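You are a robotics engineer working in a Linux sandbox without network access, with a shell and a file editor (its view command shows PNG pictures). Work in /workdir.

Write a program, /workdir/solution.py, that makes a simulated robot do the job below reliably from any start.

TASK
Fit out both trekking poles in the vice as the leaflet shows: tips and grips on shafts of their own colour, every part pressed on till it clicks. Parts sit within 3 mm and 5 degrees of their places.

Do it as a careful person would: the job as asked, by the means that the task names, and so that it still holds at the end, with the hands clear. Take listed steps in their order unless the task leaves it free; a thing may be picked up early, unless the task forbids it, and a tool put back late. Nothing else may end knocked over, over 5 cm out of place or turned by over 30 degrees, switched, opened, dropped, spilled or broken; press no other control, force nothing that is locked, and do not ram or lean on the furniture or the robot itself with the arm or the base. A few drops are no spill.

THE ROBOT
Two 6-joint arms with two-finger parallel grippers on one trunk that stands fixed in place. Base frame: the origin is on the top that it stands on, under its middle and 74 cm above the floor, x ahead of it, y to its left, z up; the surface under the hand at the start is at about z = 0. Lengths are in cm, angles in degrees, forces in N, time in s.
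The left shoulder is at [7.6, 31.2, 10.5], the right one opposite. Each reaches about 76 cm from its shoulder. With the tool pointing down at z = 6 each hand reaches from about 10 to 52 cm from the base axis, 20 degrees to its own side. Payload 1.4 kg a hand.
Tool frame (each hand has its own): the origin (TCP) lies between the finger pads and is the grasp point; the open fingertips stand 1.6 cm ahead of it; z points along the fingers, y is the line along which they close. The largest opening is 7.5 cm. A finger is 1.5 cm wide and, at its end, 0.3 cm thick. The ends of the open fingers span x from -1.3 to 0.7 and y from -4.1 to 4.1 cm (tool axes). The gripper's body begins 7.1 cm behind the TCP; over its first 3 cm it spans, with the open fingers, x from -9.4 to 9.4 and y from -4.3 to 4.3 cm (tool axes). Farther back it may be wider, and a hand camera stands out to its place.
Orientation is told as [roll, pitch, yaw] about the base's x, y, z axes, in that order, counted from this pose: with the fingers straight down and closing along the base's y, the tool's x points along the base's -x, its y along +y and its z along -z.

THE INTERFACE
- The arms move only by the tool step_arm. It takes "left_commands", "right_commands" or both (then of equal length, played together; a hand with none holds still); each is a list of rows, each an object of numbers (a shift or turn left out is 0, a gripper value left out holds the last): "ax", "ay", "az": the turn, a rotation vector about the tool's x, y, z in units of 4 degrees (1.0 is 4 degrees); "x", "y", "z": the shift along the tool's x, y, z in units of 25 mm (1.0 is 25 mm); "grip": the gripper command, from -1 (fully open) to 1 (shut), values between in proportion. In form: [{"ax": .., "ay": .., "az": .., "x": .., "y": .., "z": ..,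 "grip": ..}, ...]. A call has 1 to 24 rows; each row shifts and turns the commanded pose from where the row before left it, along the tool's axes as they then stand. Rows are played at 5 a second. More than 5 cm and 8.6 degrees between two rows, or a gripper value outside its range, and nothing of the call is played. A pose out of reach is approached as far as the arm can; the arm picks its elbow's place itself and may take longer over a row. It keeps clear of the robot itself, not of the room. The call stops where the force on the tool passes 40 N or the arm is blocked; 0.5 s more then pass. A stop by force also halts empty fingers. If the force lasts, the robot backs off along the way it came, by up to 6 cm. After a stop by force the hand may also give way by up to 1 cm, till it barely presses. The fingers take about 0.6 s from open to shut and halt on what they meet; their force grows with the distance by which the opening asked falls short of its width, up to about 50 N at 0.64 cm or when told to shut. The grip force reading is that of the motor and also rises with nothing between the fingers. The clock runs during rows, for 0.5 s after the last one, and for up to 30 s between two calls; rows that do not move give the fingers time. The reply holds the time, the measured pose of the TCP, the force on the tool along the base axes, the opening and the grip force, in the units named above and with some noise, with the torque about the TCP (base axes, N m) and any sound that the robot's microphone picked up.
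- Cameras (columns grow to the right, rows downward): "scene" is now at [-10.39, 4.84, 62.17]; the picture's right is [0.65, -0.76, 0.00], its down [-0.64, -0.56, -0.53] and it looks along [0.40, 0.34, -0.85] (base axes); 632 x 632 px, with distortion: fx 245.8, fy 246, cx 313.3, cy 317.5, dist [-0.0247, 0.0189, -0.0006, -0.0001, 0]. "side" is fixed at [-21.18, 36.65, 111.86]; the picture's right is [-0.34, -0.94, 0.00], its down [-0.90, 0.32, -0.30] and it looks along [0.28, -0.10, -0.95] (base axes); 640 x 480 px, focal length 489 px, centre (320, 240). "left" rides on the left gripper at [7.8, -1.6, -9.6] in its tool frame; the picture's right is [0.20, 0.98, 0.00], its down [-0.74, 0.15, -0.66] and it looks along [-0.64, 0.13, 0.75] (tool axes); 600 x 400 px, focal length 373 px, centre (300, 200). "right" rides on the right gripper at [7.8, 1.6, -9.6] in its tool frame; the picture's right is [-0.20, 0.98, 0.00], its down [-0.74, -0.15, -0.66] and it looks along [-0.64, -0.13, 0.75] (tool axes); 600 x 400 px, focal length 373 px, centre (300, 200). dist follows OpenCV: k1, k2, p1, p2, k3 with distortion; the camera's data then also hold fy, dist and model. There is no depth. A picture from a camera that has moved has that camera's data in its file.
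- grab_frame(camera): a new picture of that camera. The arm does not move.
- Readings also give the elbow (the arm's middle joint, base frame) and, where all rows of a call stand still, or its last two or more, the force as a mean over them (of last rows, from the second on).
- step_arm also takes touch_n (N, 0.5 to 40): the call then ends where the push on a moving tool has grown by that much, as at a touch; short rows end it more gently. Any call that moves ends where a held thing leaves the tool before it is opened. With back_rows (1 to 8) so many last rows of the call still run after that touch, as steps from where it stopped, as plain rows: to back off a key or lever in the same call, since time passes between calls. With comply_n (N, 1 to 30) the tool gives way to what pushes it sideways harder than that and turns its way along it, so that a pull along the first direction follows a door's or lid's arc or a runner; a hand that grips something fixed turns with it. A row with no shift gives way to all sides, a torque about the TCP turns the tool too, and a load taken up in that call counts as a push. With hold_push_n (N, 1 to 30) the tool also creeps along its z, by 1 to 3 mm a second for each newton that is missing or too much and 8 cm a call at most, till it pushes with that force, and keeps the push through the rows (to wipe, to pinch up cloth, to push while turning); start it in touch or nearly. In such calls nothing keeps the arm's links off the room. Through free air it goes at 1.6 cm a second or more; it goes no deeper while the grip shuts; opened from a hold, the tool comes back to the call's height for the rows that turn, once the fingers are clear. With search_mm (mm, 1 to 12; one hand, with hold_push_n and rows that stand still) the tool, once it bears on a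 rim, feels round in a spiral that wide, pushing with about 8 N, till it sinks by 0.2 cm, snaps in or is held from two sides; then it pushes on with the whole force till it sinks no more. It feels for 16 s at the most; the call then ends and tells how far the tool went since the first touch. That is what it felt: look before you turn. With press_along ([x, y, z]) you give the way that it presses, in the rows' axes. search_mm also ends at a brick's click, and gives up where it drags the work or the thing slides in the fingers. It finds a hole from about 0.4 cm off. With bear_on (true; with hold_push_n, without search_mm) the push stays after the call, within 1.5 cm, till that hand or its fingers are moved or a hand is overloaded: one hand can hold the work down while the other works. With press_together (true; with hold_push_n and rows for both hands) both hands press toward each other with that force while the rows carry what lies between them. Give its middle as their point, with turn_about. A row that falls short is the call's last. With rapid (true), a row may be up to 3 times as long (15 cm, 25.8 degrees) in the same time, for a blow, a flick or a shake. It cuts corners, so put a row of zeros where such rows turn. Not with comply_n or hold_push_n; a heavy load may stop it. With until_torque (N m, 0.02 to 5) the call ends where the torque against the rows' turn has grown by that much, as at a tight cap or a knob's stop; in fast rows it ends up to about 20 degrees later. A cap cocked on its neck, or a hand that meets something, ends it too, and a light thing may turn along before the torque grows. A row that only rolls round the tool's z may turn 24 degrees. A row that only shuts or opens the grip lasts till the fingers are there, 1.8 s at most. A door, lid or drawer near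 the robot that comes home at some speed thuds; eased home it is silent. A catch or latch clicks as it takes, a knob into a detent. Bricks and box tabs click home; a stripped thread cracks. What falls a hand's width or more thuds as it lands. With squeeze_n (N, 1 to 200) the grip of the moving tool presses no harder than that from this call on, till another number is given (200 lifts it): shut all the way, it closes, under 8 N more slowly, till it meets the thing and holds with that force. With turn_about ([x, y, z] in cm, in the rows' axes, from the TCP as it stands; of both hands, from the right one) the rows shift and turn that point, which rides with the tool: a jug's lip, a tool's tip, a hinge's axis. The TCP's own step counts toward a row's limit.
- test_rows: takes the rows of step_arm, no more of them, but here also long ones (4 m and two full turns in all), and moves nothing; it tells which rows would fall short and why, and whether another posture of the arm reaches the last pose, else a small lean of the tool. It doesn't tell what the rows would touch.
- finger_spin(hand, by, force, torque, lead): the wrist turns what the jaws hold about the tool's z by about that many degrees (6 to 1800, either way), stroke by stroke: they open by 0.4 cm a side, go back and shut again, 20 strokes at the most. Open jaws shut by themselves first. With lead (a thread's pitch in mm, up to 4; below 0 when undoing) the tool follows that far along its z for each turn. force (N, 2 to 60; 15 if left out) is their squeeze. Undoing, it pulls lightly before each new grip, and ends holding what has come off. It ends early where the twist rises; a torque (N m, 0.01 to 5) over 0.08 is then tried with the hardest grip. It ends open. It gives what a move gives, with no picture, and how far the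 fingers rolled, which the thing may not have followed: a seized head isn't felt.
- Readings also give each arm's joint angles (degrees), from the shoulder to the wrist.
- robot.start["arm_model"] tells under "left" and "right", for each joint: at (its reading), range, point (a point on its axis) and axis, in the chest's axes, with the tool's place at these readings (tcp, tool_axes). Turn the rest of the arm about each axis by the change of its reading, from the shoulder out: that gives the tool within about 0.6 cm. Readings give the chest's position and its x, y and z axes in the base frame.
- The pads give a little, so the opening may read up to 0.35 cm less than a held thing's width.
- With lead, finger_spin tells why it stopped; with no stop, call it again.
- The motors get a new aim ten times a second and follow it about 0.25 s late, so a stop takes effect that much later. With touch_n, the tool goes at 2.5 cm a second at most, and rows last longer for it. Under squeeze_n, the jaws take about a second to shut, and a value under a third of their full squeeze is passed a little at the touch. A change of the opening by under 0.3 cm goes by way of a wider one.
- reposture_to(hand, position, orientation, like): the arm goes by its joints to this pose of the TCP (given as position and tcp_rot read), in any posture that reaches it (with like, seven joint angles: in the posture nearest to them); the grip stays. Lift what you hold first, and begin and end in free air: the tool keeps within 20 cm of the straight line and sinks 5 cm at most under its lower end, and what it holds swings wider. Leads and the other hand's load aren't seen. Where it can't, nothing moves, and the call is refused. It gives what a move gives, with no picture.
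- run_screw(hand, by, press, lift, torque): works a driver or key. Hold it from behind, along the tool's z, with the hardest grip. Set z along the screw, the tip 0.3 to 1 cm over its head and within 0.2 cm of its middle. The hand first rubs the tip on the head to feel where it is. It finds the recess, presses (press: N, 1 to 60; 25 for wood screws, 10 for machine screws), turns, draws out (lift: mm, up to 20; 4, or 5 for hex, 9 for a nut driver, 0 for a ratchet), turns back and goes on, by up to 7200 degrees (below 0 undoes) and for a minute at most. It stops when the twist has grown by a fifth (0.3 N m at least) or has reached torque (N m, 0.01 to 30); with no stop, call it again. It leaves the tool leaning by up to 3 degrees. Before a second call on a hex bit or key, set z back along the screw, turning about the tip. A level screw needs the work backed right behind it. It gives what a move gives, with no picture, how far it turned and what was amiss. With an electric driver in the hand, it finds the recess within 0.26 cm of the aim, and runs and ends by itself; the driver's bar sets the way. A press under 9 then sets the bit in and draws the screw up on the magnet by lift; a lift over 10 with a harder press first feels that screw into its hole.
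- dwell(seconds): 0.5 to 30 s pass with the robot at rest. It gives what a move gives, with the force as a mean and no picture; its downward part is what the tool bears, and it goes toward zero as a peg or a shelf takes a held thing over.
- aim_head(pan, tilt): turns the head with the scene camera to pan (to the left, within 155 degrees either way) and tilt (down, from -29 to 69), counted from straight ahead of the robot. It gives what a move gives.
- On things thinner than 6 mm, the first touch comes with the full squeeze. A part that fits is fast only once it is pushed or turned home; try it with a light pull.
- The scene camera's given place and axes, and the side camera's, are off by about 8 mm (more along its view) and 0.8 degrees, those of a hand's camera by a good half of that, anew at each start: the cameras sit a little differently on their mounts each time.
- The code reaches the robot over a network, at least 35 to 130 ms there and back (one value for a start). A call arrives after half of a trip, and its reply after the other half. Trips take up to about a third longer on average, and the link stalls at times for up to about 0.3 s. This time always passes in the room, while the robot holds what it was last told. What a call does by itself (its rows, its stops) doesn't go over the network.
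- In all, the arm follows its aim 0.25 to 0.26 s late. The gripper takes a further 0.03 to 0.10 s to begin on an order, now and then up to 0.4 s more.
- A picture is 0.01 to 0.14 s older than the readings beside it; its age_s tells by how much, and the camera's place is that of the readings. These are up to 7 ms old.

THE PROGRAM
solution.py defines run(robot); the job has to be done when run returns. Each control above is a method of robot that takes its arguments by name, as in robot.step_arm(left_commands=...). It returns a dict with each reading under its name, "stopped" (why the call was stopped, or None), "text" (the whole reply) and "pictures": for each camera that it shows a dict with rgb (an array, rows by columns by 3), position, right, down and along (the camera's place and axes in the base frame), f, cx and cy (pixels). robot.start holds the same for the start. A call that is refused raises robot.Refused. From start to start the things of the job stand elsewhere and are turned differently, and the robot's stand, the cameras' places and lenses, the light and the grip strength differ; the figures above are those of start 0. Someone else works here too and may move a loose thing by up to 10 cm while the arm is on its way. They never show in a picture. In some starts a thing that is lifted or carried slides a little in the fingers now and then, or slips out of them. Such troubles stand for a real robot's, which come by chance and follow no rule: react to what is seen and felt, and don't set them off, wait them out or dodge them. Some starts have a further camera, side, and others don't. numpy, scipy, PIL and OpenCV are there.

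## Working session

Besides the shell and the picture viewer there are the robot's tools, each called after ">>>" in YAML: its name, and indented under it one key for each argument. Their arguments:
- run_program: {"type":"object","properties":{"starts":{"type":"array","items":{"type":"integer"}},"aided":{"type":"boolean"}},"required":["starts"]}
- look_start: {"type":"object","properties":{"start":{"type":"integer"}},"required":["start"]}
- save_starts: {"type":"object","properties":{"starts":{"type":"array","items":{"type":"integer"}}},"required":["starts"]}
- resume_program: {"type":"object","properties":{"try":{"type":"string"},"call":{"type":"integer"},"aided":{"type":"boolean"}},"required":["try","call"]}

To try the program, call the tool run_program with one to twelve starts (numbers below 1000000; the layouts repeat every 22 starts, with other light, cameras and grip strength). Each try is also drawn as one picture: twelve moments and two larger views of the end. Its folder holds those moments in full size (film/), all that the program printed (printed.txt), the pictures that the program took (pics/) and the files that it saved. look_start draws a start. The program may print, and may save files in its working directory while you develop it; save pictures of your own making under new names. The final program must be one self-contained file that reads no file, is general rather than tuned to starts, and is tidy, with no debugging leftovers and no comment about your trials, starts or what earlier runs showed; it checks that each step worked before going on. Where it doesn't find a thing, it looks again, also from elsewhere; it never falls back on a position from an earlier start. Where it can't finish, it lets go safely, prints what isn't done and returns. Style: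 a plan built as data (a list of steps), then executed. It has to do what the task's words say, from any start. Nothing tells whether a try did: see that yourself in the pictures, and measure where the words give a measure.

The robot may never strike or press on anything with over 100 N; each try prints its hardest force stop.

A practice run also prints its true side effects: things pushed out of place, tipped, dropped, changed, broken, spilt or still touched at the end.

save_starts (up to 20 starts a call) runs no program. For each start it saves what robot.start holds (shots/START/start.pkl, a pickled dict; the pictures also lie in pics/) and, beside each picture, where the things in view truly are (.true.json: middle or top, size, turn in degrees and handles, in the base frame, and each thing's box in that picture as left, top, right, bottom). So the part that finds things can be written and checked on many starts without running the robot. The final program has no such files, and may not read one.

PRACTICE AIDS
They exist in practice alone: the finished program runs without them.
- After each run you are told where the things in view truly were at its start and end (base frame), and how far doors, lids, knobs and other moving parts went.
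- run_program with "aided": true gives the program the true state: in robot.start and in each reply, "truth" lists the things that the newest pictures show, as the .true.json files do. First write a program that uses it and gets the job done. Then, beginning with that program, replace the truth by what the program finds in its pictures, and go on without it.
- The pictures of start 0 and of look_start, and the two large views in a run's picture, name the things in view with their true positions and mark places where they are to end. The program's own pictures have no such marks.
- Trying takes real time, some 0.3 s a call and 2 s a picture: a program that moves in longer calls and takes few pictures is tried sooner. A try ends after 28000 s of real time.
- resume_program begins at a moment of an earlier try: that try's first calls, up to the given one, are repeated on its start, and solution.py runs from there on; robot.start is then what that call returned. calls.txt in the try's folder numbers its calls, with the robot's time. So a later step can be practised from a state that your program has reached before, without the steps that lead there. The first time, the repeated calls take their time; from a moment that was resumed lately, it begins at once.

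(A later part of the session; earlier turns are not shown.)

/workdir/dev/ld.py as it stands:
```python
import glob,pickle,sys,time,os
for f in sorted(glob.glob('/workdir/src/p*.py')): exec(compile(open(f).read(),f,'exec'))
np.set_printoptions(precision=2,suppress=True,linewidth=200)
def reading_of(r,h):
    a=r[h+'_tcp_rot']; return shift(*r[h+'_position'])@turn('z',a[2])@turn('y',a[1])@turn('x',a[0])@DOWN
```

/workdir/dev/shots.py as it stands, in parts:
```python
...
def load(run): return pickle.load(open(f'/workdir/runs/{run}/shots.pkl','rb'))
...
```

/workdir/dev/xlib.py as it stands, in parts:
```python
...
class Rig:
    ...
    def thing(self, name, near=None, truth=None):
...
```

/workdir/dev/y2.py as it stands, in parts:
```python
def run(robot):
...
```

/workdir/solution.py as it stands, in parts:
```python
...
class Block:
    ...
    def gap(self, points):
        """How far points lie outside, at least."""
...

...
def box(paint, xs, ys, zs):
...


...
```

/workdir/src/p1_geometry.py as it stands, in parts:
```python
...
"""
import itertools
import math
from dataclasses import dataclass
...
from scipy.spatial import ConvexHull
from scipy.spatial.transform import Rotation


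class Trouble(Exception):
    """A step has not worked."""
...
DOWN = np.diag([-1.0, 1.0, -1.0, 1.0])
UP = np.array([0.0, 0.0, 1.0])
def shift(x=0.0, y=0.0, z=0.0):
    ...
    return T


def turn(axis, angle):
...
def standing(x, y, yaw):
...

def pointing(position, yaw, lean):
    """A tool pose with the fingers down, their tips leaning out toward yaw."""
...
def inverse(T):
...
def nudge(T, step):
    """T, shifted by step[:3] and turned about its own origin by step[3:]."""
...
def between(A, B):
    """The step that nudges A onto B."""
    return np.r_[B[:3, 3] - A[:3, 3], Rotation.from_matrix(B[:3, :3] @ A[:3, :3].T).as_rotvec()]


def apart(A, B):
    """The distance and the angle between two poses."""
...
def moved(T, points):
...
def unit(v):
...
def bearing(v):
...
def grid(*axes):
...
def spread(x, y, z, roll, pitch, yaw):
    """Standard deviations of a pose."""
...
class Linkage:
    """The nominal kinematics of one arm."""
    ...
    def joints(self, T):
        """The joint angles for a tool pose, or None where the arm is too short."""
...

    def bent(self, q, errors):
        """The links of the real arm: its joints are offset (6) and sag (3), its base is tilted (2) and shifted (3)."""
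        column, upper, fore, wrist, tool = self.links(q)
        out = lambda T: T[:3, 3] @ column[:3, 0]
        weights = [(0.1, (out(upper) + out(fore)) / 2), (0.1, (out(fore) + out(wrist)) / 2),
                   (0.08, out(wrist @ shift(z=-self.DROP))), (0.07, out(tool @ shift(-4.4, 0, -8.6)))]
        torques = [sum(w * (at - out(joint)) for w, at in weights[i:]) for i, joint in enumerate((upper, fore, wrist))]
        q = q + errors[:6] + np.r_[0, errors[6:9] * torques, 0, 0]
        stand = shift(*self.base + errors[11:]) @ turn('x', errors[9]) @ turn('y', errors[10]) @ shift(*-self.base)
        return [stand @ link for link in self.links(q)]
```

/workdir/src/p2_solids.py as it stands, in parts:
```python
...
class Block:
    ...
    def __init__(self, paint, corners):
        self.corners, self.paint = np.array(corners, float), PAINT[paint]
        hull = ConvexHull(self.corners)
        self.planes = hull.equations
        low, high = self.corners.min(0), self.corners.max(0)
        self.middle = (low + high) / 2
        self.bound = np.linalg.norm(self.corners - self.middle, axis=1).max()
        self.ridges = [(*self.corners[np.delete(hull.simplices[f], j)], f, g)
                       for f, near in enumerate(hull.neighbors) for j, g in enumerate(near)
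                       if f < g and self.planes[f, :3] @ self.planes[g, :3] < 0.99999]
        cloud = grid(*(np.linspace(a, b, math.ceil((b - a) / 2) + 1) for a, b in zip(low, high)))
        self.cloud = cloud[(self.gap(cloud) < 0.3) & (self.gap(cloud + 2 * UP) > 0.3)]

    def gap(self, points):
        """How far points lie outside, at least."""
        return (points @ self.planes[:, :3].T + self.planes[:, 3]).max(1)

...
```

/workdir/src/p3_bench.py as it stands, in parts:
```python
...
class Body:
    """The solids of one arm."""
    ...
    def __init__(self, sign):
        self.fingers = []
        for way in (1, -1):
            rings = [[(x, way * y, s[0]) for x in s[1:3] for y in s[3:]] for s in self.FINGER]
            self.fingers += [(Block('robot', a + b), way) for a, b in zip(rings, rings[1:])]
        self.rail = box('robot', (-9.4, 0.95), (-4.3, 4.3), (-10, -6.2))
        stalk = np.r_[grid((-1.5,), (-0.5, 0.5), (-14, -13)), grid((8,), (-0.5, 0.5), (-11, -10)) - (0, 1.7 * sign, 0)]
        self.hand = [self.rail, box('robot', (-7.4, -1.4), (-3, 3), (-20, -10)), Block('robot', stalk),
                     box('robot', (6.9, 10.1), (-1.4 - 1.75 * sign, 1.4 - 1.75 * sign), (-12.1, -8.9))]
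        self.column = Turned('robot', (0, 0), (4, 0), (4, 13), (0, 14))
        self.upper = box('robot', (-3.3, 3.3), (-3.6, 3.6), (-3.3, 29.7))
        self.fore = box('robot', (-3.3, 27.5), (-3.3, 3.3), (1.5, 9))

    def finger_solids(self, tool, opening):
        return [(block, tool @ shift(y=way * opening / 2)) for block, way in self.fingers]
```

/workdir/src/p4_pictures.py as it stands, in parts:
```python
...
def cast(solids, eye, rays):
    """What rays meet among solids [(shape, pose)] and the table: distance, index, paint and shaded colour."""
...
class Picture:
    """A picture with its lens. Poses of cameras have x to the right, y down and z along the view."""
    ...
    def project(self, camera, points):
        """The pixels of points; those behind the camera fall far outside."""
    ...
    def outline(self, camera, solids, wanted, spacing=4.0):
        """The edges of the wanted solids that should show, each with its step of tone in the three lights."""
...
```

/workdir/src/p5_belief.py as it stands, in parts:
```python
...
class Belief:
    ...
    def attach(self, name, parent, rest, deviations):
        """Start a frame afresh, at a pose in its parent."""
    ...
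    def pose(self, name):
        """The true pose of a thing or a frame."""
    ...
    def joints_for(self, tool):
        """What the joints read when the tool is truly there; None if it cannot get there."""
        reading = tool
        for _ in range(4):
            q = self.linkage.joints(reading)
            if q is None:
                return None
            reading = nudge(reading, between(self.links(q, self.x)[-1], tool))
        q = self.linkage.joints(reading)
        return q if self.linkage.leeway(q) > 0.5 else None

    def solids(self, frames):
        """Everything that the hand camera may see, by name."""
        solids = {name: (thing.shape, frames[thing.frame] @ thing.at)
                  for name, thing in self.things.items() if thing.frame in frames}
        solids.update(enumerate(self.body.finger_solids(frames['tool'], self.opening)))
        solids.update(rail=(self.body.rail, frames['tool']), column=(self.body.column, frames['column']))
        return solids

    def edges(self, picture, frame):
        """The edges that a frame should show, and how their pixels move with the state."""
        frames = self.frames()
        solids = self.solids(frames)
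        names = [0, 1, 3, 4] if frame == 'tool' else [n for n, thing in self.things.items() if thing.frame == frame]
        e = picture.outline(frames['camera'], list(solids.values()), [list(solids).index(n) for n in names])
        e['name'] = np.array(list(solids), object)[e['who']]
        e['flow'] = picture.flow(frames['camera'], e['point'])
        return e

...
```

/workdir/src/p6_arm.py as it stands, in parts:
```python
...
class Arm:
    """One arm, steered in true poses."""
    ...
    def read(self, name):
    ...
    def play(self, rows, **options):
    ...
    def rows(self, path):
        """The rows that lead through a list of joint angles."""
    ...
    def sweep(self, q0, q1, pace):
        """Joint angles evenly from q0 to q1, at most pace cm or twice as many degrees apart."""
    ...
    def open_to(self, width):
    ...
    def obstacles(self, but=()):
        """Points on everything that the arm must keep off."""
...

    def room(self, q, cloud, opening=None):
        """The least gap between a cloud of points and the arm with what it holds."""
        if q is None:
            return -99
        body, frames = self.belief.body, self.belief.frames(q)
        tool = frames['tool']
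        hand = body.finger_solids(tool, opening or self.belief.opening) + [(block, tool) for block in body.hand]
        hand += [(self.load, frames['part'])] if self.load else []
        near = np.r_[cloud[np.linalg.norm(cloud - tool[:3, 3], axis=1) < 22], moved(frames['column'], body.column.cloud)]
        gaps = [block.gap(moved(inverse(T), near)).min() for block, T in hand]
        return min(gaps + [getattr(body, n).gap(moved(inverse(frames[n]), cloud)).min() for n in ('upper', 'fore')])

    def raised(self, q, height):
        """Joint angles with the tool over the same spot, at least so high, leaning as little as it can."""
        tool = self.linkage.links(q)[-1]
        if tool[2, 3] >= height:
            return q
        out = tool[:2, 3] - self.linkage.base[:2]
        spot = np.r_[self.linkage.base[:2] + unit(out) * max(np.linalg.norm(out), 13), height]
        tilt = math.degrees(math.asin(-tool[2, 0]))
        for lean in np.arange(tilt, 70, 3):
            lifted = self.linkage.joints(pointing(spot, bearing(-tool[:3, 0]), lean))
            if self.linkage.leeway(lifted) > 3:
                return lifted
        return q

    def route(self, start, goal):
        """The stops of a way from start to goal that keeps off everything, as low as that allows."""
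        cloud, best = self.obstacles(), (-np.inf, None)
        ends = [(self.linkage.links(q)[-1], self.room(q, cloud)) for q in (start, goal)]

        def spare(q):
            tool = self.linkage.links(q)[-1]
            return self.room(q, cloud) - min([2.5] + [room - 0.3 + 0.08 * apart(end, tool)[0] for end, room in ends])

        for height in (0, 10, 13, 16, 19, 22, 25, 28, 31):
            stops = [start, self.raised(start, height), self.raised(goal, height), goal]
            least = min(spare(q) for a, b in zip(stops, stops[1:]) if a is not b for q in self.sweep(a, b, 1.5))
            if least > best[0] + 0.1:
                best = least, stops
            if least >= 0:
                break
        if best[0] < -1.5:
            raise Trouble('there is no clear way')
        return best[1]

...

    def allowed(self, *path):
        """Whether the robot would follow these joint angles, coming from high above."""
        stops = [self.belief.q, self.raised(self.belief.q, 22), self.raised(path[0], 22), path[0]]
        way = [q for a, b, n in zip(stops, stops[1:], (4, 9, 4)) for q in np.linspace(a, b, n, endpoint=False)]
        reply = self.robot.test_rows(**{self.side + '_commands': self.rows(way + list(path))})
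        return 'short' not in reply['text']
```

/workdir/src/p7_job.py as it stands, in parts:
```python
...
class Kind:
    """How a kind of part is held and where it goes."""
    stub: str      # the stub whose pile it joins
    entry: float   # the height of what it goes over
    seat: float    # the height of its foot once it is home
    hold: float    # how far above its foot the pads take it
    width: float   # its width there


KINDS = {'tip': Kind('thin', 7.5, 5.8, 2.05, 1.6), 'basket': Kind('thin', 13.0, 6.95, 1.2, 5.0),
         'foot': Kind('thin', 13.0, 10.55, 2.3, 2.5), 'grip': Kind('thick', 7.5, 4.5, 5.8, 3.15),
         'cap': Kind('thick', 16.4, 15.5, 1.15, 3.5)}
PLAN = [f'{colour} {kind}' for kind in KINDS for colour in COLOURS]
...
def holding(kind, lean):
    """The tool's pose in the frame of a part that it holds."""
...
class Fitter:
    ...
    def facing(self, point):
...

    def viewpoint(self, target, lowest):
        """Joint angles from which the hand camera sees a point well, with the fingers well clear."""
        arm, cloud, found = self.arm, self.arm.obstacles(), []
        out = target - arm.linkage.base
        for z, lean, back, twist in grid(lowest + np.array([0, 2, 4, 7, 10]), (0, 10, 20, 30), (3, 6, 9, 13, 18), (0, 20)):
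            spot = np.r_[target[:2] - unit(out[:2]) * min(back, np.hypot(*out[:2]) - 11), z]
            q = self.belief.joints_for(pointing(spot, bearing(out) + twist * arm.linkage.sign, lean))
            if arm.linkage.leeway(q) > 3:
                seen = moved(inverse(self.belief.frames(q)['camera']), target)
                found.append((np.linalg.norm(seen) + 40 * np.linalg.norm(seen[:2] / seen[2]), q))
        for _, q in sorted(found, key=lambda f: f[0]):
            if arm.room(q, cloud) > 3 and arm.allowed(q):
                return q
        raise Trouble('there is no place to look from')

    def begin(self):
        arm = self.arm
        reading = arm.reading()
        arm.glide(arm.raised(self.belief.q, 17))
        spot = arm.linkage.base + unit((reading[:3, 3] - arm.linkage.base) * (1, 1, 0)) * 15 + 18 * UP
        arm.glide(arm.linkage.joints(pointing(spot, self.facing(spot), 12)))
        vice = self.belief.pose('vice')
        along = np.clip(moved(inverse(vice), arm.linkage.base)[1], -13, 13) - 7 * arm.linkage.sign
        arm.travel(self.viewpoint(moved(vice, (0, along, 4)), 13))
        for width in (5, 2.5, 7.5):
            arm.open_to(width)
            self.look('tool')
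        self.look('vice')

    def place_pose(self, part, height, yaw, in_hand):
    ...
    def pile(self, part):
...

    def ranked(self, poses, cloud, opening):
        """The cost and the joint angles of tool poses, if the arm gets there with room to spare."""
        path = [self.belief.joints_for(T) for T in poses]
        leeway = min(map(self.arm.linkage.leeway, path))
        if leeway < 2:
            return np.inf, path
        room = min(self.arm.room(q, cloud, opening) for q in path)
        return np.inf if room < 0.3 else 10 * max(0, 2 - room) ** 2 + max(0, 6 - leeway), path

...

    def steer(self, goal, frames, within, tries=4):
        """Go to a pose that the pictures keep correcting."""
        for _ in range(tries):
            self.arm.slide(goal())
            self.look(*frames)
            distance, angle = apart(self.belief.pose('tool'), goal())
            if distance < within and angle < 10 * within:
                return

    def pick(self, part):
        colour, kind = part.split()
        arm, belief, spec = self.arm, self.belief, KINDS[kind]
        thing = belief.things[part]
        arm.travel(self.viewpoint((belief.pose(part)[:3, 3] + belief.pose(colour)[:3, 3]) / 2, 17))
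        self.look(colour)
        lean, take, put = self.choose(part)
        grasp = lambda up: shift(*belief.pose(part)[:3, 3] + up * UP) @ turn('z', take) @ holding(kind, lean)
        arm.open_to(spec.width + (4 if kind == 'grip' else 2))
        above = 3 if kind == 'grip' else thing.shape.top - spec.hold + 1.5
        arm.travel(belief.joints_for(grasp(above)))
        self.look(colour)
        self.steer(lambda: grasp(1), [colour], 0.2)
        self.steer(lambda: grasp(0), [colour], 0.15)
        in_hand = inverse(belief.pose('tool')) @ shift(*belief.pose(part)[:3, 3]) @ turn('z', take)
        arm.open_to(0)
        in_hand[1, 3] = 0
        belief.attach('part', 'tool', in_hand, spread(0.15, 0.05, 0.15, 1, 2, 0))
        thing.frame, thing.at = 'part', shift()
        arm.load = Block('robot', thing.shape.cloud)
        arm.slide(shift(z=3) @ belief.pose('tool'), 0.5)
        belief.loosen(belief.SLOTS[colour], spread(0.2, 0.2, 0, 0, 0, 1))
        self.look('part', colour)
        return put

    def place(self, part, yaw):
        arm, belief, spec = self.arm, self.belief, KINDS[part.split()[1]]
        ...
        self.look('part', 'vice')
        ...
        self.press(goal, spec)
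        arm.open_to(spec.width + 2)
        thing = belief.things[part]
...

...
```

```bash
cd /workdir && sed -n '/^pick red basket/,/^pick blue basket/p' runs/012_start14/log.txt | cut -c1-170
```

```text
pick red basket
route [ 9.76 10.   17.28 17.28]
  #85 t=130 4 rows   [ 18.77 -32.39  10.13] F [-0.5  2.  -0.8] w 3.61 0.0 
  #86 t=135 23 rows   [15.57 -6.62 17.32] F [1.4 1.6 1.8] w 3.61 0.1 
    pic25 red   [ 0.02  0.02 -0.05 -0.15 -0.02  0.03] ok 0.82 n=364 
choose red basket [ 0.   67.96 57.72] twists 0.0
  #90 t=142 1 rows  grip -0.87 [15.58 -6.64 17.31] F [-0.7  0.2 -0.9] w 6.99 0.2 
route [17.31 19.   19.    5.8 ]
  #91 t=144 3 rows   [15.54 -6.62 18.97] F [-0.2 -0.4 -0.7] w 6.99 0.1 
  #92 t=146 9 rows   [21.51  7.65 19.13] F [1.5 2.8 2.1] w 6.99 0.1 
  #93 t=148 8 rows   [21.66  7.55  5.79] F [1.3 1.9 0.7] w 6.99 0.0 
    pic26 red   [ 0.17  0.05  0.16  0.11 -0.04 -0.02] ok 0.65 n=577 
  #95 t=150 2 rows   [21.35  7.67  4.7 ] F [0.  0.1 1.5] w 6.99 0.1 
    pic27 red   [ 0.02  0.01  0.05  0.03 -0.03 -0.  ] ok 0.60 n=557 {'red basket': 0.4}
  #97 t=152 2 rows   [21.31  7.53  3.69] F [0.9 0.5 1.3] w 6.99 0.1 
    pic28 red   [-0.02  0.02  0.01  0.02 -0.06  0.06] ok 0.57 n=595 {'red basket': 0.3}
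  #99 t=154 1 rows  grip 1.00 [21.31  7.54  3.66] F [-0.9 -3.2  0.5] w 4.82 56.1 
  #100 t=155 6 rows   [21.38  7.47  6.48] F [-1.5 -4.3 -1. ] w 4.82 55.4 
    pic29 part  [-0.01  0.02 -0.2   0.   -1.21 -0.  ] ok 0.52 n=198 
    pic29 red   [-0.02  0.09 -0.03  0.01 -0.01  0.1 ] ok 0.73 n=324 
    BELIEF red basket [21.19  7.64  4.77] foot 3.97 tilt 1.1 TRUE ([21.0, 7.6, 4.6], 0, [3.8, 5.5])
place red basket 57.7232913991155
route [ 6.49 19.   19.   16.53]
  #102 t=159 8 rows   [21.24  7.61 19.07] F [1.  5.1 2.5] w 4.82 55.5 
  #103 t=162 12 rows   [ 16.89 -13.93  18.98] F [0.9 1.1 0.4] w 4.82 55.7 
  #104 t=164 5 rows   [ 16.79 -14.21  16.58] F [ 1.3 -0.6  0.9] w 4.82 56.2 
    pic30 part  [ 0.03  0.01 -0.04 -0.13  0.16 -0.  ] ok 0.56 n=216 
    pic30 vice  [ 0.05 -0.02  0.01  0.   -0.02  0.01] ok 0.64 n=181 
  #106 t=166 2 rows   [ 16.63 -13.84  15.34] F [1.2 1.4 0.9] w 4.82 55.4 
    pic31 part  [ 0.01  0.   -0.01 -0.03  0.1  -0.  ] ok 0.56 n=200 
    pic31 vice  [-0.01 -0.01  0.   -0.    0.04  0.01] ok 0.57 n=177 {'red tip': 0.4}
  #108 t=167 1 rows   [ 16.74 -13.78  15.38] F [0.5 0.3 0. ] w 4.82 55.5 
    pic32 part  [ 0.01  0.   -0.01 -0.02  0.05 -0.  ] ok 0.55 n=200 
    pic32 vice  [-0.01  0.    0.01  0.02  0.04  0.02] ok 0.55 n=179 {'red tip': 0.4}
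  #110 t=170 5 rows   [ 16.67 -13.78  12.03] F [1.1 1.3 0.4] w 4.82 55.3 
    pic33 part  [0. 0. 0. 0. 0. 0.] FAILED 0.48 n=191 
    pic33 vice  [-0.04  0.03  0.03 -0.06  0.02  0.07] ok 0.52 n=223 {'red tip': 0.3}
  #112 t=171 1 rows   [ 16.76 -13.81  11.88] F [0.7 1.7 0.6] w 4.82 55.7 
    pic34 part  [0. 0. 0. 0. 0. 0.] FAILED 0.49 n=192 
    pic34 vice  [-0.02 -0.    0.01 -0.06  0.    0.05] ok 0.53 n=229 {'red tip': 0.4}
press
  #114 t=175 14 rows {'touch_n': 12}  [ 16.65 -13.85   9.23] F [-1.   1.6  4.6] w 4.82 55.6 {'heard': 'snap'}
  #115 t=176 1 rows  grip -0.87 [ 16.67 -13.88   9.19] F [-0.6  0.   0.2] w 7.04 0.0 
    pic35 vice  [-0.02  0.02 -0.02 -0.08 -0.04  0.1 ] ok 0.66 n=242 
    pic35 part  [-0.01 -0.02 -0.04  0.08  0.08  0.  ] ok 0.52 n=211 
  #117 t=178 2 rows   [ 16.76 -13.8   10.6 ] F [ 0.   0.3 -1.6] w 7.04 0.0 
    pic36 vice  [ 0.01  0.   -0.   -0.02 -0.06  0.04] ok 0.66 n=195 {'red thick stub': 0.2}
    pic36 part  [ 0.01  0.   -0.02  0.01  0.    0.  ] ok 0.54 n=198 
    BELIEF red basket [ 16.47 -13.43   7.75] foot 6.95 tilt 0.0 TRUE ([16.0, -13.5, 7.8], 1, [7.0, 8.7])
pick blue basket
```

```bash
cd /workdir && export OMP_NUM_THREADS=1 && python3 - <<'E'
p='/workdir/src/p1_geometry.py'; s=open(p).read()
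s=s.replace("import itertools\n","import heapq\nimport itertools\n")
open(p,'w').write(s)

p='/workdir/src/p3_bench.py'; s=open(p).read()
s=s.replace('''        self.fore = box('robot', (-3.3, 27.5), (-3.3, 3.3), (1.5, 9))
''','''        self.fore = box('robot', (-3.3, 27.5), (-3.3, 3.3), (1.5, 9))
        # points on what the hand may meet of its own arm, by frame
        self.own = {'base': grid((3, 6, 9), np.linspace(-6.7, 6.7, 7) + 30 * sign, (0, 2, 4, 6)),
                    'column': self.column.cloud, 'upper': grid((0.5,), np.linspace(-4, 4, 5), np.arange(0, 25, 1.5))}
''').replace("(0, 0), (4, 0), (4, 13), (0, 14))","(0, 0), (4.1, 0), (4.1, 14), (0, 14))")
open(p,'w').write(s)

p='/workdir/src/p5_belief.py'; s=open(p).read()
s=s.replace('''        e = picture.outline(frames['camera'], list(solids.values()), [list(solids).index(n) for n in names])
''','''        e = picture.outline(frames['camera'], list(solids.values()), [list(solids).index(n) for n in names])
''')
open(p,'w').write(s)

p='/workdir/src/p6_arm.py'; s=open(p).read()
a=s.index("    def room(self"); b=s.index("    def raised(self")
s=s[:a]+'''    def room(self, q, cloud, opening=None):
        """The least gaps that the arm and its load leave: to a cloud of points, and to the arm itself."""
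        body, frames = self.belief.body, self.belief.frames(q)
        back = inverse(frames['tool'])
        hand = body.finger_solids(shift(), opening or self.belief.opening) + [(block, shift()) for block in body.hand]
        hand += [(self.load, back @ frames['part'])] if self.load else []
        gaps = []
        for points in (cloud, np.concatenate([moved(frames[name], own) for name, own in body.own.items()])):
            near = moved(back, points)
            near = near[(np.abs(near + (0, 0, 4)) < (16, 10, 20)).all(1)]
            gaps.append(min(block.gap(moved(inverse(T), near)).min(initial=5) for block, T in hand))
        links = (block.gap(moved(inverse(frames[n]), cloud)).min() for n, block in (('upper', body.upper), ('fore', body.fore)))
        return np.array([min(gaps[0], *links), gaps[1]])

    def options(self, candidates, cloud, opening=None, wanted=2.0):
        """Of candidates (cost, true tool poses, choice), those that the arm can follow: (cost, joint angles, choice).

        They come cheapest first; it adds to the cost to be near a joint's end or nearer than wanted to anything.
        """
        queue = [(cost, n, False, poses, choice) for n, (cost, poses, choice) in enumerate(candidates)]
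        heapq.heapify(queue)
        while queue:
            cost, n, checked, path, choice = heapq.heappop(queue)
            if checked:
                yield cost, path, choice
                continue
            path = [self.belief.joints_for(T) for T in path]
            leeway = min(map(self.linkage.leeway, path))
            if leeway > 2:
                room, own = np.min([self.room(q, cloud, opening) for q in path], 0)
                cost += 40 * max(0, 1 - room / wanted) ** 2 + 3 * max(0, 2.2 - own) ** 2
                cost += max(0, 6 - leeway) + max(0, 35 - min(q[2] for q in path)) / 4
                if room > 0.15 * wanted and own > 0.2:
                    heapq.heappush(queue, (cost, n, True, path, choice))

    def first_allowed(self, options, tries=8):
        """The first of the options that the robot itself does not refuse, or None."""
        return next((option for option in itertools.islice(options, tries) if self.allowed(*option[1])), None)

'''+s[b:]
a=s.index("        ends = [(self.linkage.links"); b=s.index("        for height in (0, 10")
s=s[:a]+'''        ends = [(self.linkage.links(q)[-1], self.room(q, cloud)) for q in (start, goal)]

        def spare(q):
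            tool = self.linkage.links(q)[-1]
            needs = [(2.5, 2.0)] + [room - 0.3 + 0.08 * apart(end, tool)[0] for end, room in ends]
            return (self.room(q, cloud) - np.min(needs, 0)).min()

'''+s[b:]
a=s.index("    def allowed(self")
s=s[:a]+'''    def allowed(self, *path):
        """Whether the robot would follow these joint angles, coming from high above, with a little to spare."""
        last = self.linkage.links(path[-1])[-1]
        nearer = self.linkage.joints(shift(*unit((self.linkage.base - last[:3, 3]) * (1, 1, 0)) * 0.5) @ last)
        stops = [self.belief.q, self.raised(self.belief.q, 22), self.raised(path[0], 22), path[0]]
        way = [q for a, b, n in zip(stops, stops[1:], (4, 9, 4)) for q in np.linspace(a, b, n, endpoint=False)]
        reply = self.robot.test_rows(**{self.side + '_commands': self.rows([*way, *path, nearer])})
        return 'short' not in reply['text']
'''
open(p,'w').write(s)

p='/workdir/src/p7_job.py'; s=open(p).read()
a=s.index("    def viewpoint(self"); b=s.index("    def begin(self")
s=s[:a]+'''    def viewpoint(self, target, lowest):
        """Joint angles from which the hand camera sees a point well, with the fingers well clear."""
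        arm, candidates = self.arm, []
        out = (target - arm.linkage.base)[:2]
        for z, lean, back, twist in grid(lowest + np.array([0, 2, 4, 7, 10]), (-8, 0, 10, 20, 30), (0, 3, 6, 9, 13, 18), (0, 20)):
            spot = np.r_[target[:2] - unit(out) * min(back, np.linalg.norm(out) - 11), z]
            tool = pointing(spot, bearing(out) + twist * arm.linkage.sign, lean)
            seen = moved(inverse(tool @ arm.mount), target)
            candidates.append((np.linalg.norm(seen) + 40 * np.linalg.norm(seen[:2] / seen[2]), [tool], None))
        found = arm.first_allowed(arm.options(candidates, arm.obstacles(), wanted=4), 20)
        if not found:
            raise Trouble('there is no place to look from')
        return found[1][0]

'''+s[b:]
a=s.index("    def ranked(self"); b=s.index("    def steer(self")
s=s[:a]+'''    def hidden(self, tool, part):
        """The share of a part that other things would hide from the hand camera."""
        frames, things = self.belief.frames(), self.belief.things
        eye, points = (tool @ self.arm.mount)[:3, 3], moved(self.belief.pose(part), things[part].shape.cloud[::5])
        tall = [(thing.shape, frames[thing.frame] @ thing.at) for name, thing in things.items() if name.endswith('grip') and name != part]
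        return np.mean(cast(tall, eye, unit(points - eye))[0] < np.linalg.norm(points - eye, axis=1) - 0.5)

    def choose(self, part):
        """The lean of the hand, its yaw at the board and its yaw at the vice."""
        colour, kind = part.split()
        arm, spec = self.arm, KINDS[kind]
        source = self.belief.pose(part)[:3, 3]
        target = self.belief.pose(f'{colour} {spec.stub} stub')[:3, 3]
        around_source, around_target = arm.obstacles([part, f'{colour} board']), arm.obstacles([part] + self.pile(part))
        plans = []
        for lean in range(-10, 41, 5):
            hand, takes, puts = holding(kind, lean), [], []
            for twist in np.arange(-90, 91, 7.5):
                yaw = self.facing(source) + twist
                poses = [shift(*source + up * UP) @ turn('z', yaw) @ hand for up in (3, 0)]
                takes.append((abs(twist) / 20 + 6 * self.hidden(poses[1], part), poses, yaw))
                yaw = self.facing(target) + twist
                puts.append((abs(twist) / 20, [self.place_pose(part, z, yaw, hand) for z in (spec.entry + 1.5, spec.seat - 0.5)], yaw))
            ends = arm.options(takes, around_source, spec.opening), arm.options(puts, around_target, spec.opening)
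            firsts = [next(options, None) for options in ends]
            if all(firsts):
                plans.append((firsts[0][0] + firsts[1][0] + abs(lean) / 3, lean, firsts, ends))
        for _, lean, firsts, ends in sorted(plans, key=lambda plan: plan[0]):
            take, put = (arm.first_allowed(itertools.chain([first], rest), 4) for first, rest in zip(firsts, ends))
            if take and put:
                return lean, take[2], put[2]
        raise Trouble('the hand cannot get at it')

'''+s[b:]
s=s.replace('''    width: float   # its width there
''','''    width: float   # its width there
    opening: float  # how far the fingers open around it
''')
s=s.replace("2.05, 1.6)","2.05, 1.6, 3.6)").replace("1.2, 5.0)","1.2, 5.0, 6.6)").replace("2.3, 2.5)","2.3, 2.5, 4.3)").replace("5.8, 3.15)","5.8, 3.15, 5.8)").replace("1.15, 3.5)","1.15, 3.5, 5.3)")
s=s.replace('''        lean, take, put = self.choose(part)
''','''        arm.open_to(spec.opening)
        lean, take, put = self.choose(part)
''').replace("        arm.open_to(spec.width + (4 if kind == 'grip' else 2))\n","").replace("arm.open_to(spec.width + 2)","arm.open_to(spec.opening)")
open(p,'w').write(s)
E
cat > dev/fake.py <<'E'
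# kinematic stand-in for the robot: no pictures, the belief is told the layout
exec(open('/workdir/dev/ld.py').read())
LAY=pickle.load(open('/workdir/dev/layouts.pkl','rb'))
class Fake:
    def __init__(s,n):
        s.start=pickle.load(open(f'/workdir/shots/{n}/start.pkl','rb')); s.r=dict(s.start); s.tests=0; s.refused=0; s.worst=9; s.calls=0; s.tops=[]
    def poses(s,kw):
        h=s.f.arm.side; T=reading_of(s.r,h); out=[]; w=s.r[h+'_gripper_width']
        for row in kw[h+'_commands']:
            T=T@nudge(shift(),np.array([row.get(k,0) for k in('x','y','z','ax','ay','az')])*spread(2.5,2.5,2.5,4,4,4)); out.append(T)
            if 'grip' in row: w=3.75*(1-row['grip']) or KINDS[s.kind].width
        return h,out,w
    def step_arm(s,**kw):
        h,P,w=s.poses(kw); T=P[-1]; a=Rotation.from_matrix((T@DOWN)[:3,:3]).as_euler('xyz',degrees=True); s.calls+=1
        for U in P: s.worst=min(s.worst,s.f.arm.room(s.f.arm.linkage.joints(U),np.array([[99,99,99.]]))[1])
        s.r=dict(s.r,stopped=None,heard='snap',**{h+'_position':T[:3,3],h+'_tcp_rot':a,h+'_gripper_width':w}); return s.r
    def test_rows(s,**kw):
        h,P,w=s.poses(kw); arm=s.f.arm; s.tests+=1
        bad=any(arm.linkage.leeway(arm.linkage.joints(T))<0 or arm.room(arm.linkage.joints(T),np.array([[99,99,99.]]))[1]<1.2 for T in P[-4:]); s.refused+=bad
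        return {'text':'short' if bad else 'ok'}
E
cat > dev/t_plan.py <<'E'
exec(open('/workdir/dev/fake.py').read())
Fitter.look=lambda s,*a:[{'x':1}]*len(a)
_route=Arm.route
def route(s,a,b):
    o=_route(s,a,b); s.robot.tops.append(max(s.linkage.links(q)[-1][2,3] for q in o)); return o
Arm.route=route
_choose=Fitter.choose
def choose(s,part):
    o=_choose(s,part); c,k=part.split(); src=s.belief.pose(part)[:3,3]; dst=s.belief.pose(f'{c} {KINDS[k].stub} stub')[:3,3]
    h=holding(k,o[0]); r1=s.arm.room(s.belief.joints_for(shift(*src)@turn('z',o[1])@h),s.arm.obstacles([part,c+' board']))
    r2=s.arm.room(s.belief.joints_for(s.place_pose(part,KINDS[k].seat,o[2],h)),s.arm.obstacles([part]+s.pile(part)))
    flag=lambda r:('(%.1f,%.1f)'%tuple(r) if min(r)<1.5 else '')
    print(f'{c[0]}{k[0]} {o[0]}/{o[1]-s.facing(src):.0f}{flag(r1)}/{o[2]-s.facing(dst):.0f}{flag(r2)}',end=' '); return o
Fitter.choose=choose
for n in eval(sys.argv[1]):
    R=Fake(n); f=R.f=Fitter(R); t0=time.time()
    for k in('red','blue','leaflet'): f.belief.attach(k,'base',standing(*LAY[n][k]),np.zeros(6))
    print(n,end=': '); 
    try:
        f.begin()
        for part in PLAN: R.kind=part.split()[1]; f.place(part,f.pick(part))
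    except Trouble as t: print('TROUBLE',t,end=' ')
    print(f'| tests {R.tests}/{R.refused} own {R.worst:.1f} top {max(R.tops):.0f} {time.time()-t0:.0f}s',flush=True)
E
python3 dev/t_plan.py "range(0,22,2)" > /tmp/a.txt 2>&1 & python3 dev/t_plan.py "range(1,22,2)" > /tmp/b.txt 2>&1; wait; cat /tmp/a.txt /tmp/b.txt | cut -c1-260
```

```text
Still running in the background as job /tmp/bash_jobs.1000/09c7f2a366de (pid 2947).
```

```bash
cat /tmp/a.txt /tmp/b.txt | cut -c1-260; uptime
```

```text
0: rt -5/22(1.3,5.0)/0 bt 5/-68/0 rb 10/38(0.7,5.0)/30 bb 5/0(1.0,5.0)/0 rf 15/-22/0 bf 10/15/-8 rg 10/0/15 bg 0/-15/0 TROUBLE there is no clear way | tests 28/2 own 1.8 top 31 89s
2: rt -5/60(1.3,5.0)/0 bt 0/-68(1.3,5.0)/0 rb 10/52(0.8,5.0)/30 bb 5/0(1.1,5.0)/0 rf 15/0/0 bf 10/0/0 rg 5/8/0 bg 0/-52/0 TROUBLE there is no clear way | tests 26/0 own 1.7 top 31 108s
4: rt 0/45(1.3,5.0)/22 bt 0/-60(1.3,5.0)/-22 rb 10/38(0.8,5.0)/30 bb 10/-15(1.0,5.0)/0 rf 15/-15/0 bf 15/0/0 rg 20/-30/22 bg 5/0/0 TROUBLE there is no clear way | tests 29/2 own 1.8 top 28 101s
6: rt 0/82(1.2,5.0)/0 TROUBLE a pose is out of reach | tests 4/0 own 1.9 top 18 8s
8: rt 0/60(1.4,5.0)/38 bt 0/-52(1.4,5.0)/-52 rb 15/45(0.5,5.0)/38 bb 10/-8(0.9,5.0)/-22(1.4,1.5) rf 20/0/0 TROUBLE there is no clear way | tests 21/4 own 1.6 top 31 68s
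10: rt 0/68(1.3,4.1)/0 bt 0/-38(1.3,5.0)/-15 rb 5/0(1.0,5.0)/22 bb 5/22(1.0,5.0)/-15 rf 15/0/0 bf 10/22/0 rg 10/0/30 bg 0/0/0 TROUBLE there is no clear way | tests 27/1 own 1.9 top 31 106s
1: rt 0/60(1.3,5.0)/0(1.4,5.0) TROUBLE there is no place to look from | tests 4/0 own 2.1 top 18 24s
3: rt 5/75(1.5,5.0)/0 TROUBLE there is no clear way | tests 5/0 own 2.1 top 19 13s
5: rt 0/30(1.4,5.0)/0 bt 0/-52(1.4,5.0)/-15 rb 5/-30(1.1,5.0)/0 bb 10/-45(0.8,5.0)/-22 rf 5/22/0 bf 15/8/0 rg 5/8/0 bg 10/0/-30 rc 10/0/0 TROUBLE there is no clear way | tests 34/4 own 2.0 top 31 87s
7: rt 0/52(1.3,5.0)/0 bt 0/-75(1.2,5.0)/8 rb 15/15(0.5,5.0)/0 TROUBLE there is no clear way | tests 11/0 own 2.0 top 19 44s
9: rt 0/75(1.3,5.0)/38 bt 35/22/22 TROUBLE the hand cannot get at it | tests 10/1 own 2.5 top 28 47s
11: rt 0/75(1.3,5.0)/38 bt 0/-60(1.4,5.0)/-60 rb 15/52(0.5,5.0)/30 bb 0/15(1.2,5.0)/-45 TROUBLE there is no clear way | tests 19/4 own 1.7 top 31 65s
13: rt 0/68(1.4,5.0)/38 bt 0/-67(1.4,5.0)/-52 rb 15/52(0.4,5.0)/38 TROUBLE there is no clear way | tests 16/4 own 2.0 top 31 44s
15: rt 5/67(1.4,5.0)/0 TROUBLE a pose is out of reach | tests 4/0 own 2.6 top 18 7s
17: rt 0/45(1.3,5.0)/0 TROUBLE there is no clear way | tests 5/0 own 2.0 top 18 13s
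19: rt 0/52(1.4,5.0)/30 bt 0/-68(1.4,5.0)/-30 rb 10/45(0.7,5.0)/30 bb 5/0(1.0,5.0)/0 rf 15/-8/0 bf 10/0/-8 rg 15/0/22 bg 0/-75/0 TROUBLE there is no clear way | tests 26/0 own 1.8 top 31 103s
21: rt 0/82(1.4,5.0)/0 bt 0/-30(1.2,2.4)/0 rb 15/38(0.4,5.0)/0 bb 5/15(1.1,4.5)/0 rf 10/0/0 bf 10/22/0 rg 15/0/0 bg 5/0/0 rc 10/-22/0 bc 30/-30/0 | tests 31/0 own 1.7 top 31 101s
 20:58:12 up  1:55,  0 users,  load average: 1.72, 1.70, 1.10
```

```bash
cd /workdir && export OMP_NUM_THREADS=1 && pkill -f t_plan.py; cat > /tmp/d1.py <<'E'
exec(open('/workdir/dev/fake.py').read())
n=2; R=Fake(n); f=R.f=Fitter(R); B=f.belief; arm=f.arm
for k in('red','blue','leaflet'): B.attach(k,'base',standing(*LAY[n][k]),np.zeros(6))
def who(q,but,opening):
    F=B.frames(q); hand=B.body.finger_solids(F['tool'],opening)+[(b,F['tool']) for b in B.body.hand]+[(B.body.upper,F['upper']),(B.body.fore,F['fore'])]
    return min((round(float(b.gap(moved(inverse(T)@B.pose(nm),t.shape.cloud)).min()),1),'ffffffrmscUF'[i],nm[-4:]) for i,(b,T) in enumerate(hand) for nm,t in B.things.items() if nm not in but)
for part in('red tip','red basket'):
  kind=part.split()[1]; src=B.pose(part)[:3,3]
  for lean in(-10,0,10):
    print(part,lean,end=': ')
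    for tw in range(-90,91,15):
        q=B.joints_for(shift(*src)@turn('z',f.facing(src)+tw)@holding(kind,lean))
        print('%s%s%s'%who(q,[part,'red board','red tip'],KINDS[kind].opening) if q is not None else '-',end=' ')
    print()
import cProfile,pstats
cProfile.run("f.choose('red tip')",'/tmp/p'); pstats.Stats('/tmp/p').sort_stats('cumtime').print_stats(12)
E
python3 /tmp/d1.py 2>&1 | cut -c1-200 | grep -v "^$"
```

```text
red tip -10: -1.9rgrip -1.9rgrip -1.9rgrip -1.8rgrip -1.9rgrip -1.3rgrip -0.2rgrip 0.4rgrip 0.6rgrip 0.9rgrip 1.0ffoot 0.8ffoot 1.0cgrip 
red tip 0: -1.8rgrip -1.8rgrip -1.8rgrip -1.8rgrip -1.8rgrip -1.3rgrip -0.2rgrip 0.4rgrip 0.6rgrip 0.4rgrip 0.8rgrip 1.2cgrip 0.8cgrip 
red tip 10: -1.6rgrip -1.6rgrip -1.6rgrip -1.6rgrip -1.6rgrip -0.9rgrip -0.2rgrip 0.4rgrip 0.6rgrip 0.3rgrip -0.0rgrip 0.2rgrip 1.3rgrip 
red basket -10: -1.3rgrip -0.6fgrip -0.6fgrip -0.5fgrip 0.3fgrip 0.9fgrip 0.7cgrip 0.2cgrip 0.2cgrip 0.3cgrip 0.2ffoot -0.3ffoot 0.2ffoot 
red basket 0: -1.3rgrip -0.6fgrip -0.8fgrip -0.8fgrip -0.3fgrip 0.6fgrip 1.1cgrip 0.1cgrip 0.0cgrip 0.0cgrip 0.5ffoot 0.5ffoot 1.0ffoot 
red basket 10: -1.4rgrip -0.6fgrip -0.8fgrip -0.8fgrip -0.8fgrip -0.4rgrip -0.1rgrip 0.7ffoot 0.4sgrip 0.4sgrip 0.6ffoot 0.5rgrip -0.1rgrip 
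Mon Dec 21 20:59:15 2026    /tmp/p
         2421578 function calls (2420792 primitive calls) in 10.753 seconds
   Ordered by: cumulative time
   List reduced from 171 to 12 due to restriction <12>
   ncalls  tottime  percall  cumtime  percall filename:lineno(function)
        1    0.000    0.000   10.753   10.753 {built-in method builtins.exec}
        1    0.001    0.001   10.753   10.753 <string>:1(<module>)
        1    0.021    0.021   10.752   10.752 /workdir/src/p7_job.py:94(choose)
       24    0.000    0.000    9.363    0.390 {built-in method builtins.next}
       43    0.049    0.001    9.281    0.216 /workdir/src/p6_arm.py:94(options)
      830    0.047    0.000    5.129    0.006 /workdir/src/p5_belief.py:68(joints_for)
      760    0.231    0.000    4.081    0.005 /workdir/src/p6_arm.py:80(room)
     5184    0.061    0.000    4.068    0.001 /workdir/src/p5_belief.py:49(links)
     5184    0.518    0.000    3.703    0.001 /workdir/src/p1_geometry.py:145(bent)
    10414    0.686    0.000    2.057    0.000 /workdir/src/p1_geometry.py:113(links)
     1864    0.085    0.000    1.845    0.001 /workdir/src/p5_belief.py:53(frames)
4743/3957    0.030    0.000    1.805    0.000 {built-in method builtins.min}
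```

```bash
cd /workdir && export OMP_NUM_THREADS=1 && python3 - <<'E'
p='/workdir/src/p1_geometry.py'; s=open(p).read()
s=s.replace("from scipy.spatial.transform import Rotation\n","")
s=s.replace('''    return np.r_[B[:3, 3] - A[:3, 3], Rotation.from_matrix(B[:3, :3] @ A[:3, :3].T).as_rotvec()]
''','''    R = B[:3, :3] @ A[:3, :3].T
    axis = np.array([R[2, 1] - R[1, 2], R[0, 2] - R[2, 0], R[1, 0] - R[0, 1]])
    size = math.sqrt(axis @ axis) + 1e-15
    return np.concatenate([B[:3, 3] - A[:3, 3], axis * math.atan2(size, np.trace(R) - 1) / size])
''')
a=s.index("    def bent(self")
s=s[:a]+'''    def play(self, q, errors):
        """How far the real joints are from their readings: errors[:6] are offsets, errors[6:9] tell the sag."""
        upper, fore, wrist = np.radians(np.cumsum(q[1:4] - (0, 90, 90)))
        moments = [0.3 * self.UPPER * math.sin(upper), 0.2 * (self.FORE[0] * math.cos(fore) + self.FORE[2] * math.sin(fore)),
                   -1.67 * math.sin(wrist)]
        return errors[:6] + np.array([0, *errors[6:9] * np.cumsum(moments[::-1])[::-1], 0, 0])

    def stand(self, errors):
        """How the real arm stands: errors[9:11] tilt it, errors[11:] shift it."""
        return shift(*self.base + errors[11:]) @ turn('x', errors[9]) @ turn('y', errors[10]) @ shift(*-self.base)

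    def bent(self, q, errors):
        """The links of the real arm."""
        return list(self.stand(errors) @ self.links(q + self.play(q, errors)))
'''
open(p,'w').write(s)
p='/workdir/src/p5_belief.py'; s=open(p).read()
a=s.index("        reading = tool\n"); b=s.index("    def solids(self")
s=s[:a]+'''        linkage, errors = self.linkage, self.x[self.ARM]
        true = linkage.joints(inverse(linkage.stand(errors)) @ nudge(tool, -self.x[self.SLOTS['tool']]))
        if true is None:
            return None
        q = true - linkage.play(true - linkage.play(true, errors), errors)
        return q if linkage.leeway(q) > 0.5 else None

'''+s[b:]
open(p,'w').write(s)
p='/workdir/src/p2_solids.py'; s=open(p).read()
s=s.replace('''        self.planes = hull.equations
''','''        self.planes = hull.equations
        self.faces = np.unique(self.planes.round(5), axis=0)
''').replace("return (points @ self.planes[:, :3].T + self.planes[:, 3]).max(1)","return (self.faces[:, :3] @ points.T + self.faces[:, 3:]).max(0)")
open(p,'w').write(s)
p='/workdir/dev/fake.py'; s=open(p).read()
s=s.replace("LAY=","from scipy.spatial.transform import Rotation\nLAY=",1)
open(p,'w').write(s)
E
python3 /tmp/d1.py 2>&1 | cut -c1-200 | grep -v "^$" | tail -15; python3 dev/t_belief.py 2>&1 | tail -3 | cut -c1-200
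```

```text
   Ordered by: cumulative time
   List reduced from 162 to 12 due to restriction <12>
   ncalls  tottime  percall  cumtime  percall filename:lineno(function)
        1    0.000    0.000    4.481    4.481 {built-in method builtins.exec}
        1    0.001    0.001    4.481    4.481 <string>:1(<module>)
        1    0.022    0.022    4.480    4.480 /workdir/src/p7_job.py:94(choose)
       24    0.000    0.000    3.344    0.139 {built-in method builtins.next}
       43    0.044    0.001    3.282    0.076 /workdir/src/p6_arm.py:94(options)
      760    0.224    0.000    2.735    0.004 /workdir/src/p6_arm.py:80(room)
     1864    0.091    0.000    1.311    0.001 /workdir/src/p5_belief.py:53(frames)
4743/3957    0.029    0.000    1.226    0.000 {built-in method builtins.min}
    16720    0.062    0.000    1.182    0.000 /workdir/src/p6_arm.py:90(<genexpr>)
     1864    0.016    0.000    0.905    0.000 /workdir/src/p5_belief.py:49(links)
     1864    0.054    0.000    0.771    0.000 /workdir/src/p1_geometry.py:158(bent)
    22515    0.657    0.000    0.672    0.000 /workdir/src/p1_geometry.py:81(moved)
```

```bash
cd /workdir && export OMP_NUM_THREADS=1 && python3 - <<'E'
p='/workdir/dev/t_plan.py'; s=open(p).read()
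s=s.replace('''    o=_route(s,a,b); s.robot''','''    try: o=_route(s,a,b)
    except Trouble:
        B=s.belief; cloud=s.obstacles(); print('\\n  q',a.round(),b.round(),'tcp',s.linkage.links(a)[-1][:3,3],s.linkage.links(b)[-1][:3,3],s.room(a,cloud),s.room(b,cloud))
        for h in(0,19,25):
            st=[a,s.raised(a,h),s.raised(b,h),b]
            print('  ',h,[who(s,min(s.sweep(u,v,1.5),key=lambda q:s.room(q,cloud).min())) for u,v in zip(st,st[1:]) if u is not v])
        raise
    s.robot''')
s=s.replace("_route=Arm.route","""def who(s,q):
    B=s.belief; F=B.frames(q); hand=B.body.finger_solids(F['tool'],B.opening)+[(b,F['tool']) for b in B.body.hand]+[(B.body.upper,F['upper']),(B.body.fore,F['fore'])]+([(s.load,F['part'])] if s.load else [])
    return min((round(float(b.gap(moved(inverse(T)@B.pose(nm),t.shape.cloud)).min()),1),'ffffffrmscUFL'[i],nm) for i,(b,T) in enumerate(hand) for nm,t in B.things.items() if t.frame!='part'),round(float(s.room(q,np.ones((1,3))*99)[1]),1)
_route=Arm.route""")
open(p,'w').write(s)
E
python3 dev/t_plan.py "[3,17,7]" > /tmp/a.txt 2>&1 & python3 dev/t_plan.py "[13,0]" > /tmp/b.txt 2>&1; wait; cat /tmp/a.txt /tmp/b.txt | cut -c1-260
```

```text
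3: rt 5/75(1.5,5.0)/0 
  q [72.  8. 98. 66. 89.  1.] [-74. -26. 112.  81.  91.  -2.] tcp [14.75 -1.33 10.98] [  9.89 -44.9   17.38] [1.02 5.  ] [2.81 5.  ]
   0 [((-0.2, 'f', 'red tip'), 5.0)]
   19 [((1.0, 'f', 'red tip'), 5.0), ((0.7, 'U', 'blue thick stub'), 5.0), ((2.8, 'U', 'vice'), 5.0)]
   25 [((1.0, 'f', 'red tip'), 5.0), ((0.8, 'U', 'blue thick stub'), 5.0), ((2.4, 'U', 'vice'), 5.0)]
TROUBLE there is no clear way | tests 5/0 own 2.1 top 19 10s
17: rt 0/45(1.3,5.0)/0 
  q [73. 11. 96. 71. 89.  1.] [-83. -14. 106.  86.  91.  14.] tcp [14.26 -2.31 10.92] [  8.73 -46.91  17.27] [1.02 5.  ] [3.01 5.  ]
   0 [((-0.5, 'f', 'red tip'), 5.0)]
   19 [((1.0, 'f', 'red tip'), 5.0), ((0.4, 'U', 'blue thick stub'), 5.0), ((2.5, 'U', 'vice'), 5.0)]
   25 [((1.0, 'f', 'red tip'), 5.0), ((0.3, 'U', 'blue thick stub'), 5.0), ((2.2, 'U', 'vice'), 5.0)]
TROUBLE there is no clear way | tests 5/0 own 2.0 top 18 10s
7: rt 0/52(1.3,5.0)/0 bt 0/-75(1.2,5.0)/8 rb 15/15(0.5,5.0)/0 
  q [ 73.  -3. 110.  55.  89.   1.] [-74. -12. 104.  85.  91.  -1.] tcp [14.38 -2.39 11.37] [ 10.52 -47.3   17.24] [0.93 5.  ] [3.42 5.  ]
   0 [((-0.2, 'f', 'red tip'), 5.0)]
   19 [((0.9, 'f', 'red basket'), 5.0), ((0.8, 'U', 'blue thick stub'), 5.0), ((3.0, 'U', 'vice'), 5.0)]
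   25 [((0.9, 'f', 'red basket'), 5.0), ((1.0, 'U', 'blue thick stub'), 5.0), ((2.9, 'U', 'vice'), 5.0)]
TROUBLE there is no clear way | tests 11/0 own 2.0 top 19 23s
13: rt 0/68(1.4,5.0)/38 bt 0/-67(1.4,5.0)/-52 rb 15/52(0.4,5.0)/38 
  q [-35. -42. 134.  75. 100.  36.] [70.  7. 84. 75. 89.  1.] tcp [15.13 36.65 11.08] [16.23  0.56 17.53] [0.88 2.32] [2.26 5.  ]
   0 [((-0.3, 'f', 'red tip'), 4.2)]
   19 [((0.9, 'f', 'red basket'), 2.3), ((0.9, 'U', 'red thick stub'), 5.0), ((2.3, 'U', 'red thick stub'), 5.0)]
   25 [((-0.2, 'f', 'red tip'), 4.2), ((2.3, 'U', 'red thick stub'), 5.0)]
TROUBLE there is no clear way | tests 16/4 own 2.0 top 31 28s
0: rt -5/22(1.3,5.0)/0 bt 5/-68/0 rb 10/38(0.7,5.0)/30 bb 5/0(1.0,5.0)/0 rf 15/-22/0 bf 10/15/-8 rg 10/0/15 bg 0/-15/0 
  q [ 66.  -2. 104.  75.  89.   1.] [-90.  -7.  99.  84.  91.  -1.] tcp [15.01  8.87 13.25] [ 5.58 50.52 17.37] [1.31 5.  ] [3.25 5.  ]
   0 [((-0.6, 'f', 'blue grip'), 5.0)]
   19 [((1.2, 'f', 'blue grip'), 5.0), ((0.6, 'f', 'blue grip'), 5.0), ((3.0, 'U', 'vice'), 5.0)]
   25 [((1.2, 'f', 'blue grip'), 5.0), ((0.7, 'U', 'red grip'), 5.0), ((3.0, 'U', 'vice'), 5.0)]
TROUBLE there is no clear way | tests 28/2 own 1.8 top 31 54s
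```

```bash
cd /workdir && export OMP_NUM_THREADS=1 && cat > dev/t_body.py <<'E'
exec(open('/workdir/dev/ld.py').read())
ims=[]
for n,cam in((0,'scene'),(1,'scene'),(14,'scene'),(3,'scene')):
  st=pickle.load(open(f'shots/{n}/start.pkl','rb')); pic=Picture(st['pictures'][cam]); im=cv2.resize(st['pictures'][cam]['rgb'],None,fx=4,fy=4,interpolation=cv2.INTER_CUBIC); im=np.uint8(255*(im/255.)**.6)
  side='left' if n==0 else 'right'; L=Linkage(side); b=Body(L.sign); q=L.joints(reading_of(st,side)); F=L.links(q); allp=[]
  for blk,T in [(b.upper,F[1]),(b.fore,F[2])]+[(h,F[4]) for h in b.hand]:
    for a,c,_,_ in blk.ridges:
        uv=pic.project(pic.given,moved(T,np.linspace(a,c,8)))*4; allp.append(uv); cv2.polylines(im,[uv.astype(np.int32)],False,(0,255,0),1,cv2.LINE_AA)
  for z in(0,14):
    uv=pic.project(pic.given,moved(F[0],[(4.1*np.cos(a),4.1*np.sin(a),z) for a in np.linspace(0,6.3,30)]))*4; allp.append(uv); cv2.polylines(im,[uv.astype(np.int32)],False,(255,0,0),1,cv2.LINE_AA)
  p=np.concatenate(allp); c=(p.min(0)+p.max(0))/2; h=int((p.max(0)-p.min(0)).max()+60)
  ims.append(cv2.resize(cv2.getRectSubPix(im,(h,h),tuple(map(float,c))),(700,700),interpolation=cv2.INTER_AREA))
cv2.imwrite('dev/m0.png',np.vstack([np.hstack(ims[:2]),np.hstack(ims[2:])])[...,::-1])
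E
python3 dev/t_body.py; ls runs/008_start0/pics | tr '\n' ' '
```

```text
000_left.json 000_left.png 000_right.json 000_right.png 000_scene.json 000_scene.png 000_side.json 000_side.png 016_right.json 016_right.png 021_right.json 021_right.png 027_right.json 027_right.png 031_right.json 031_right.png 036_right.json 036_right.png 041_right.json 041_right.png 046_right.json 046_right.png 050_right.json 050_right.png 
```

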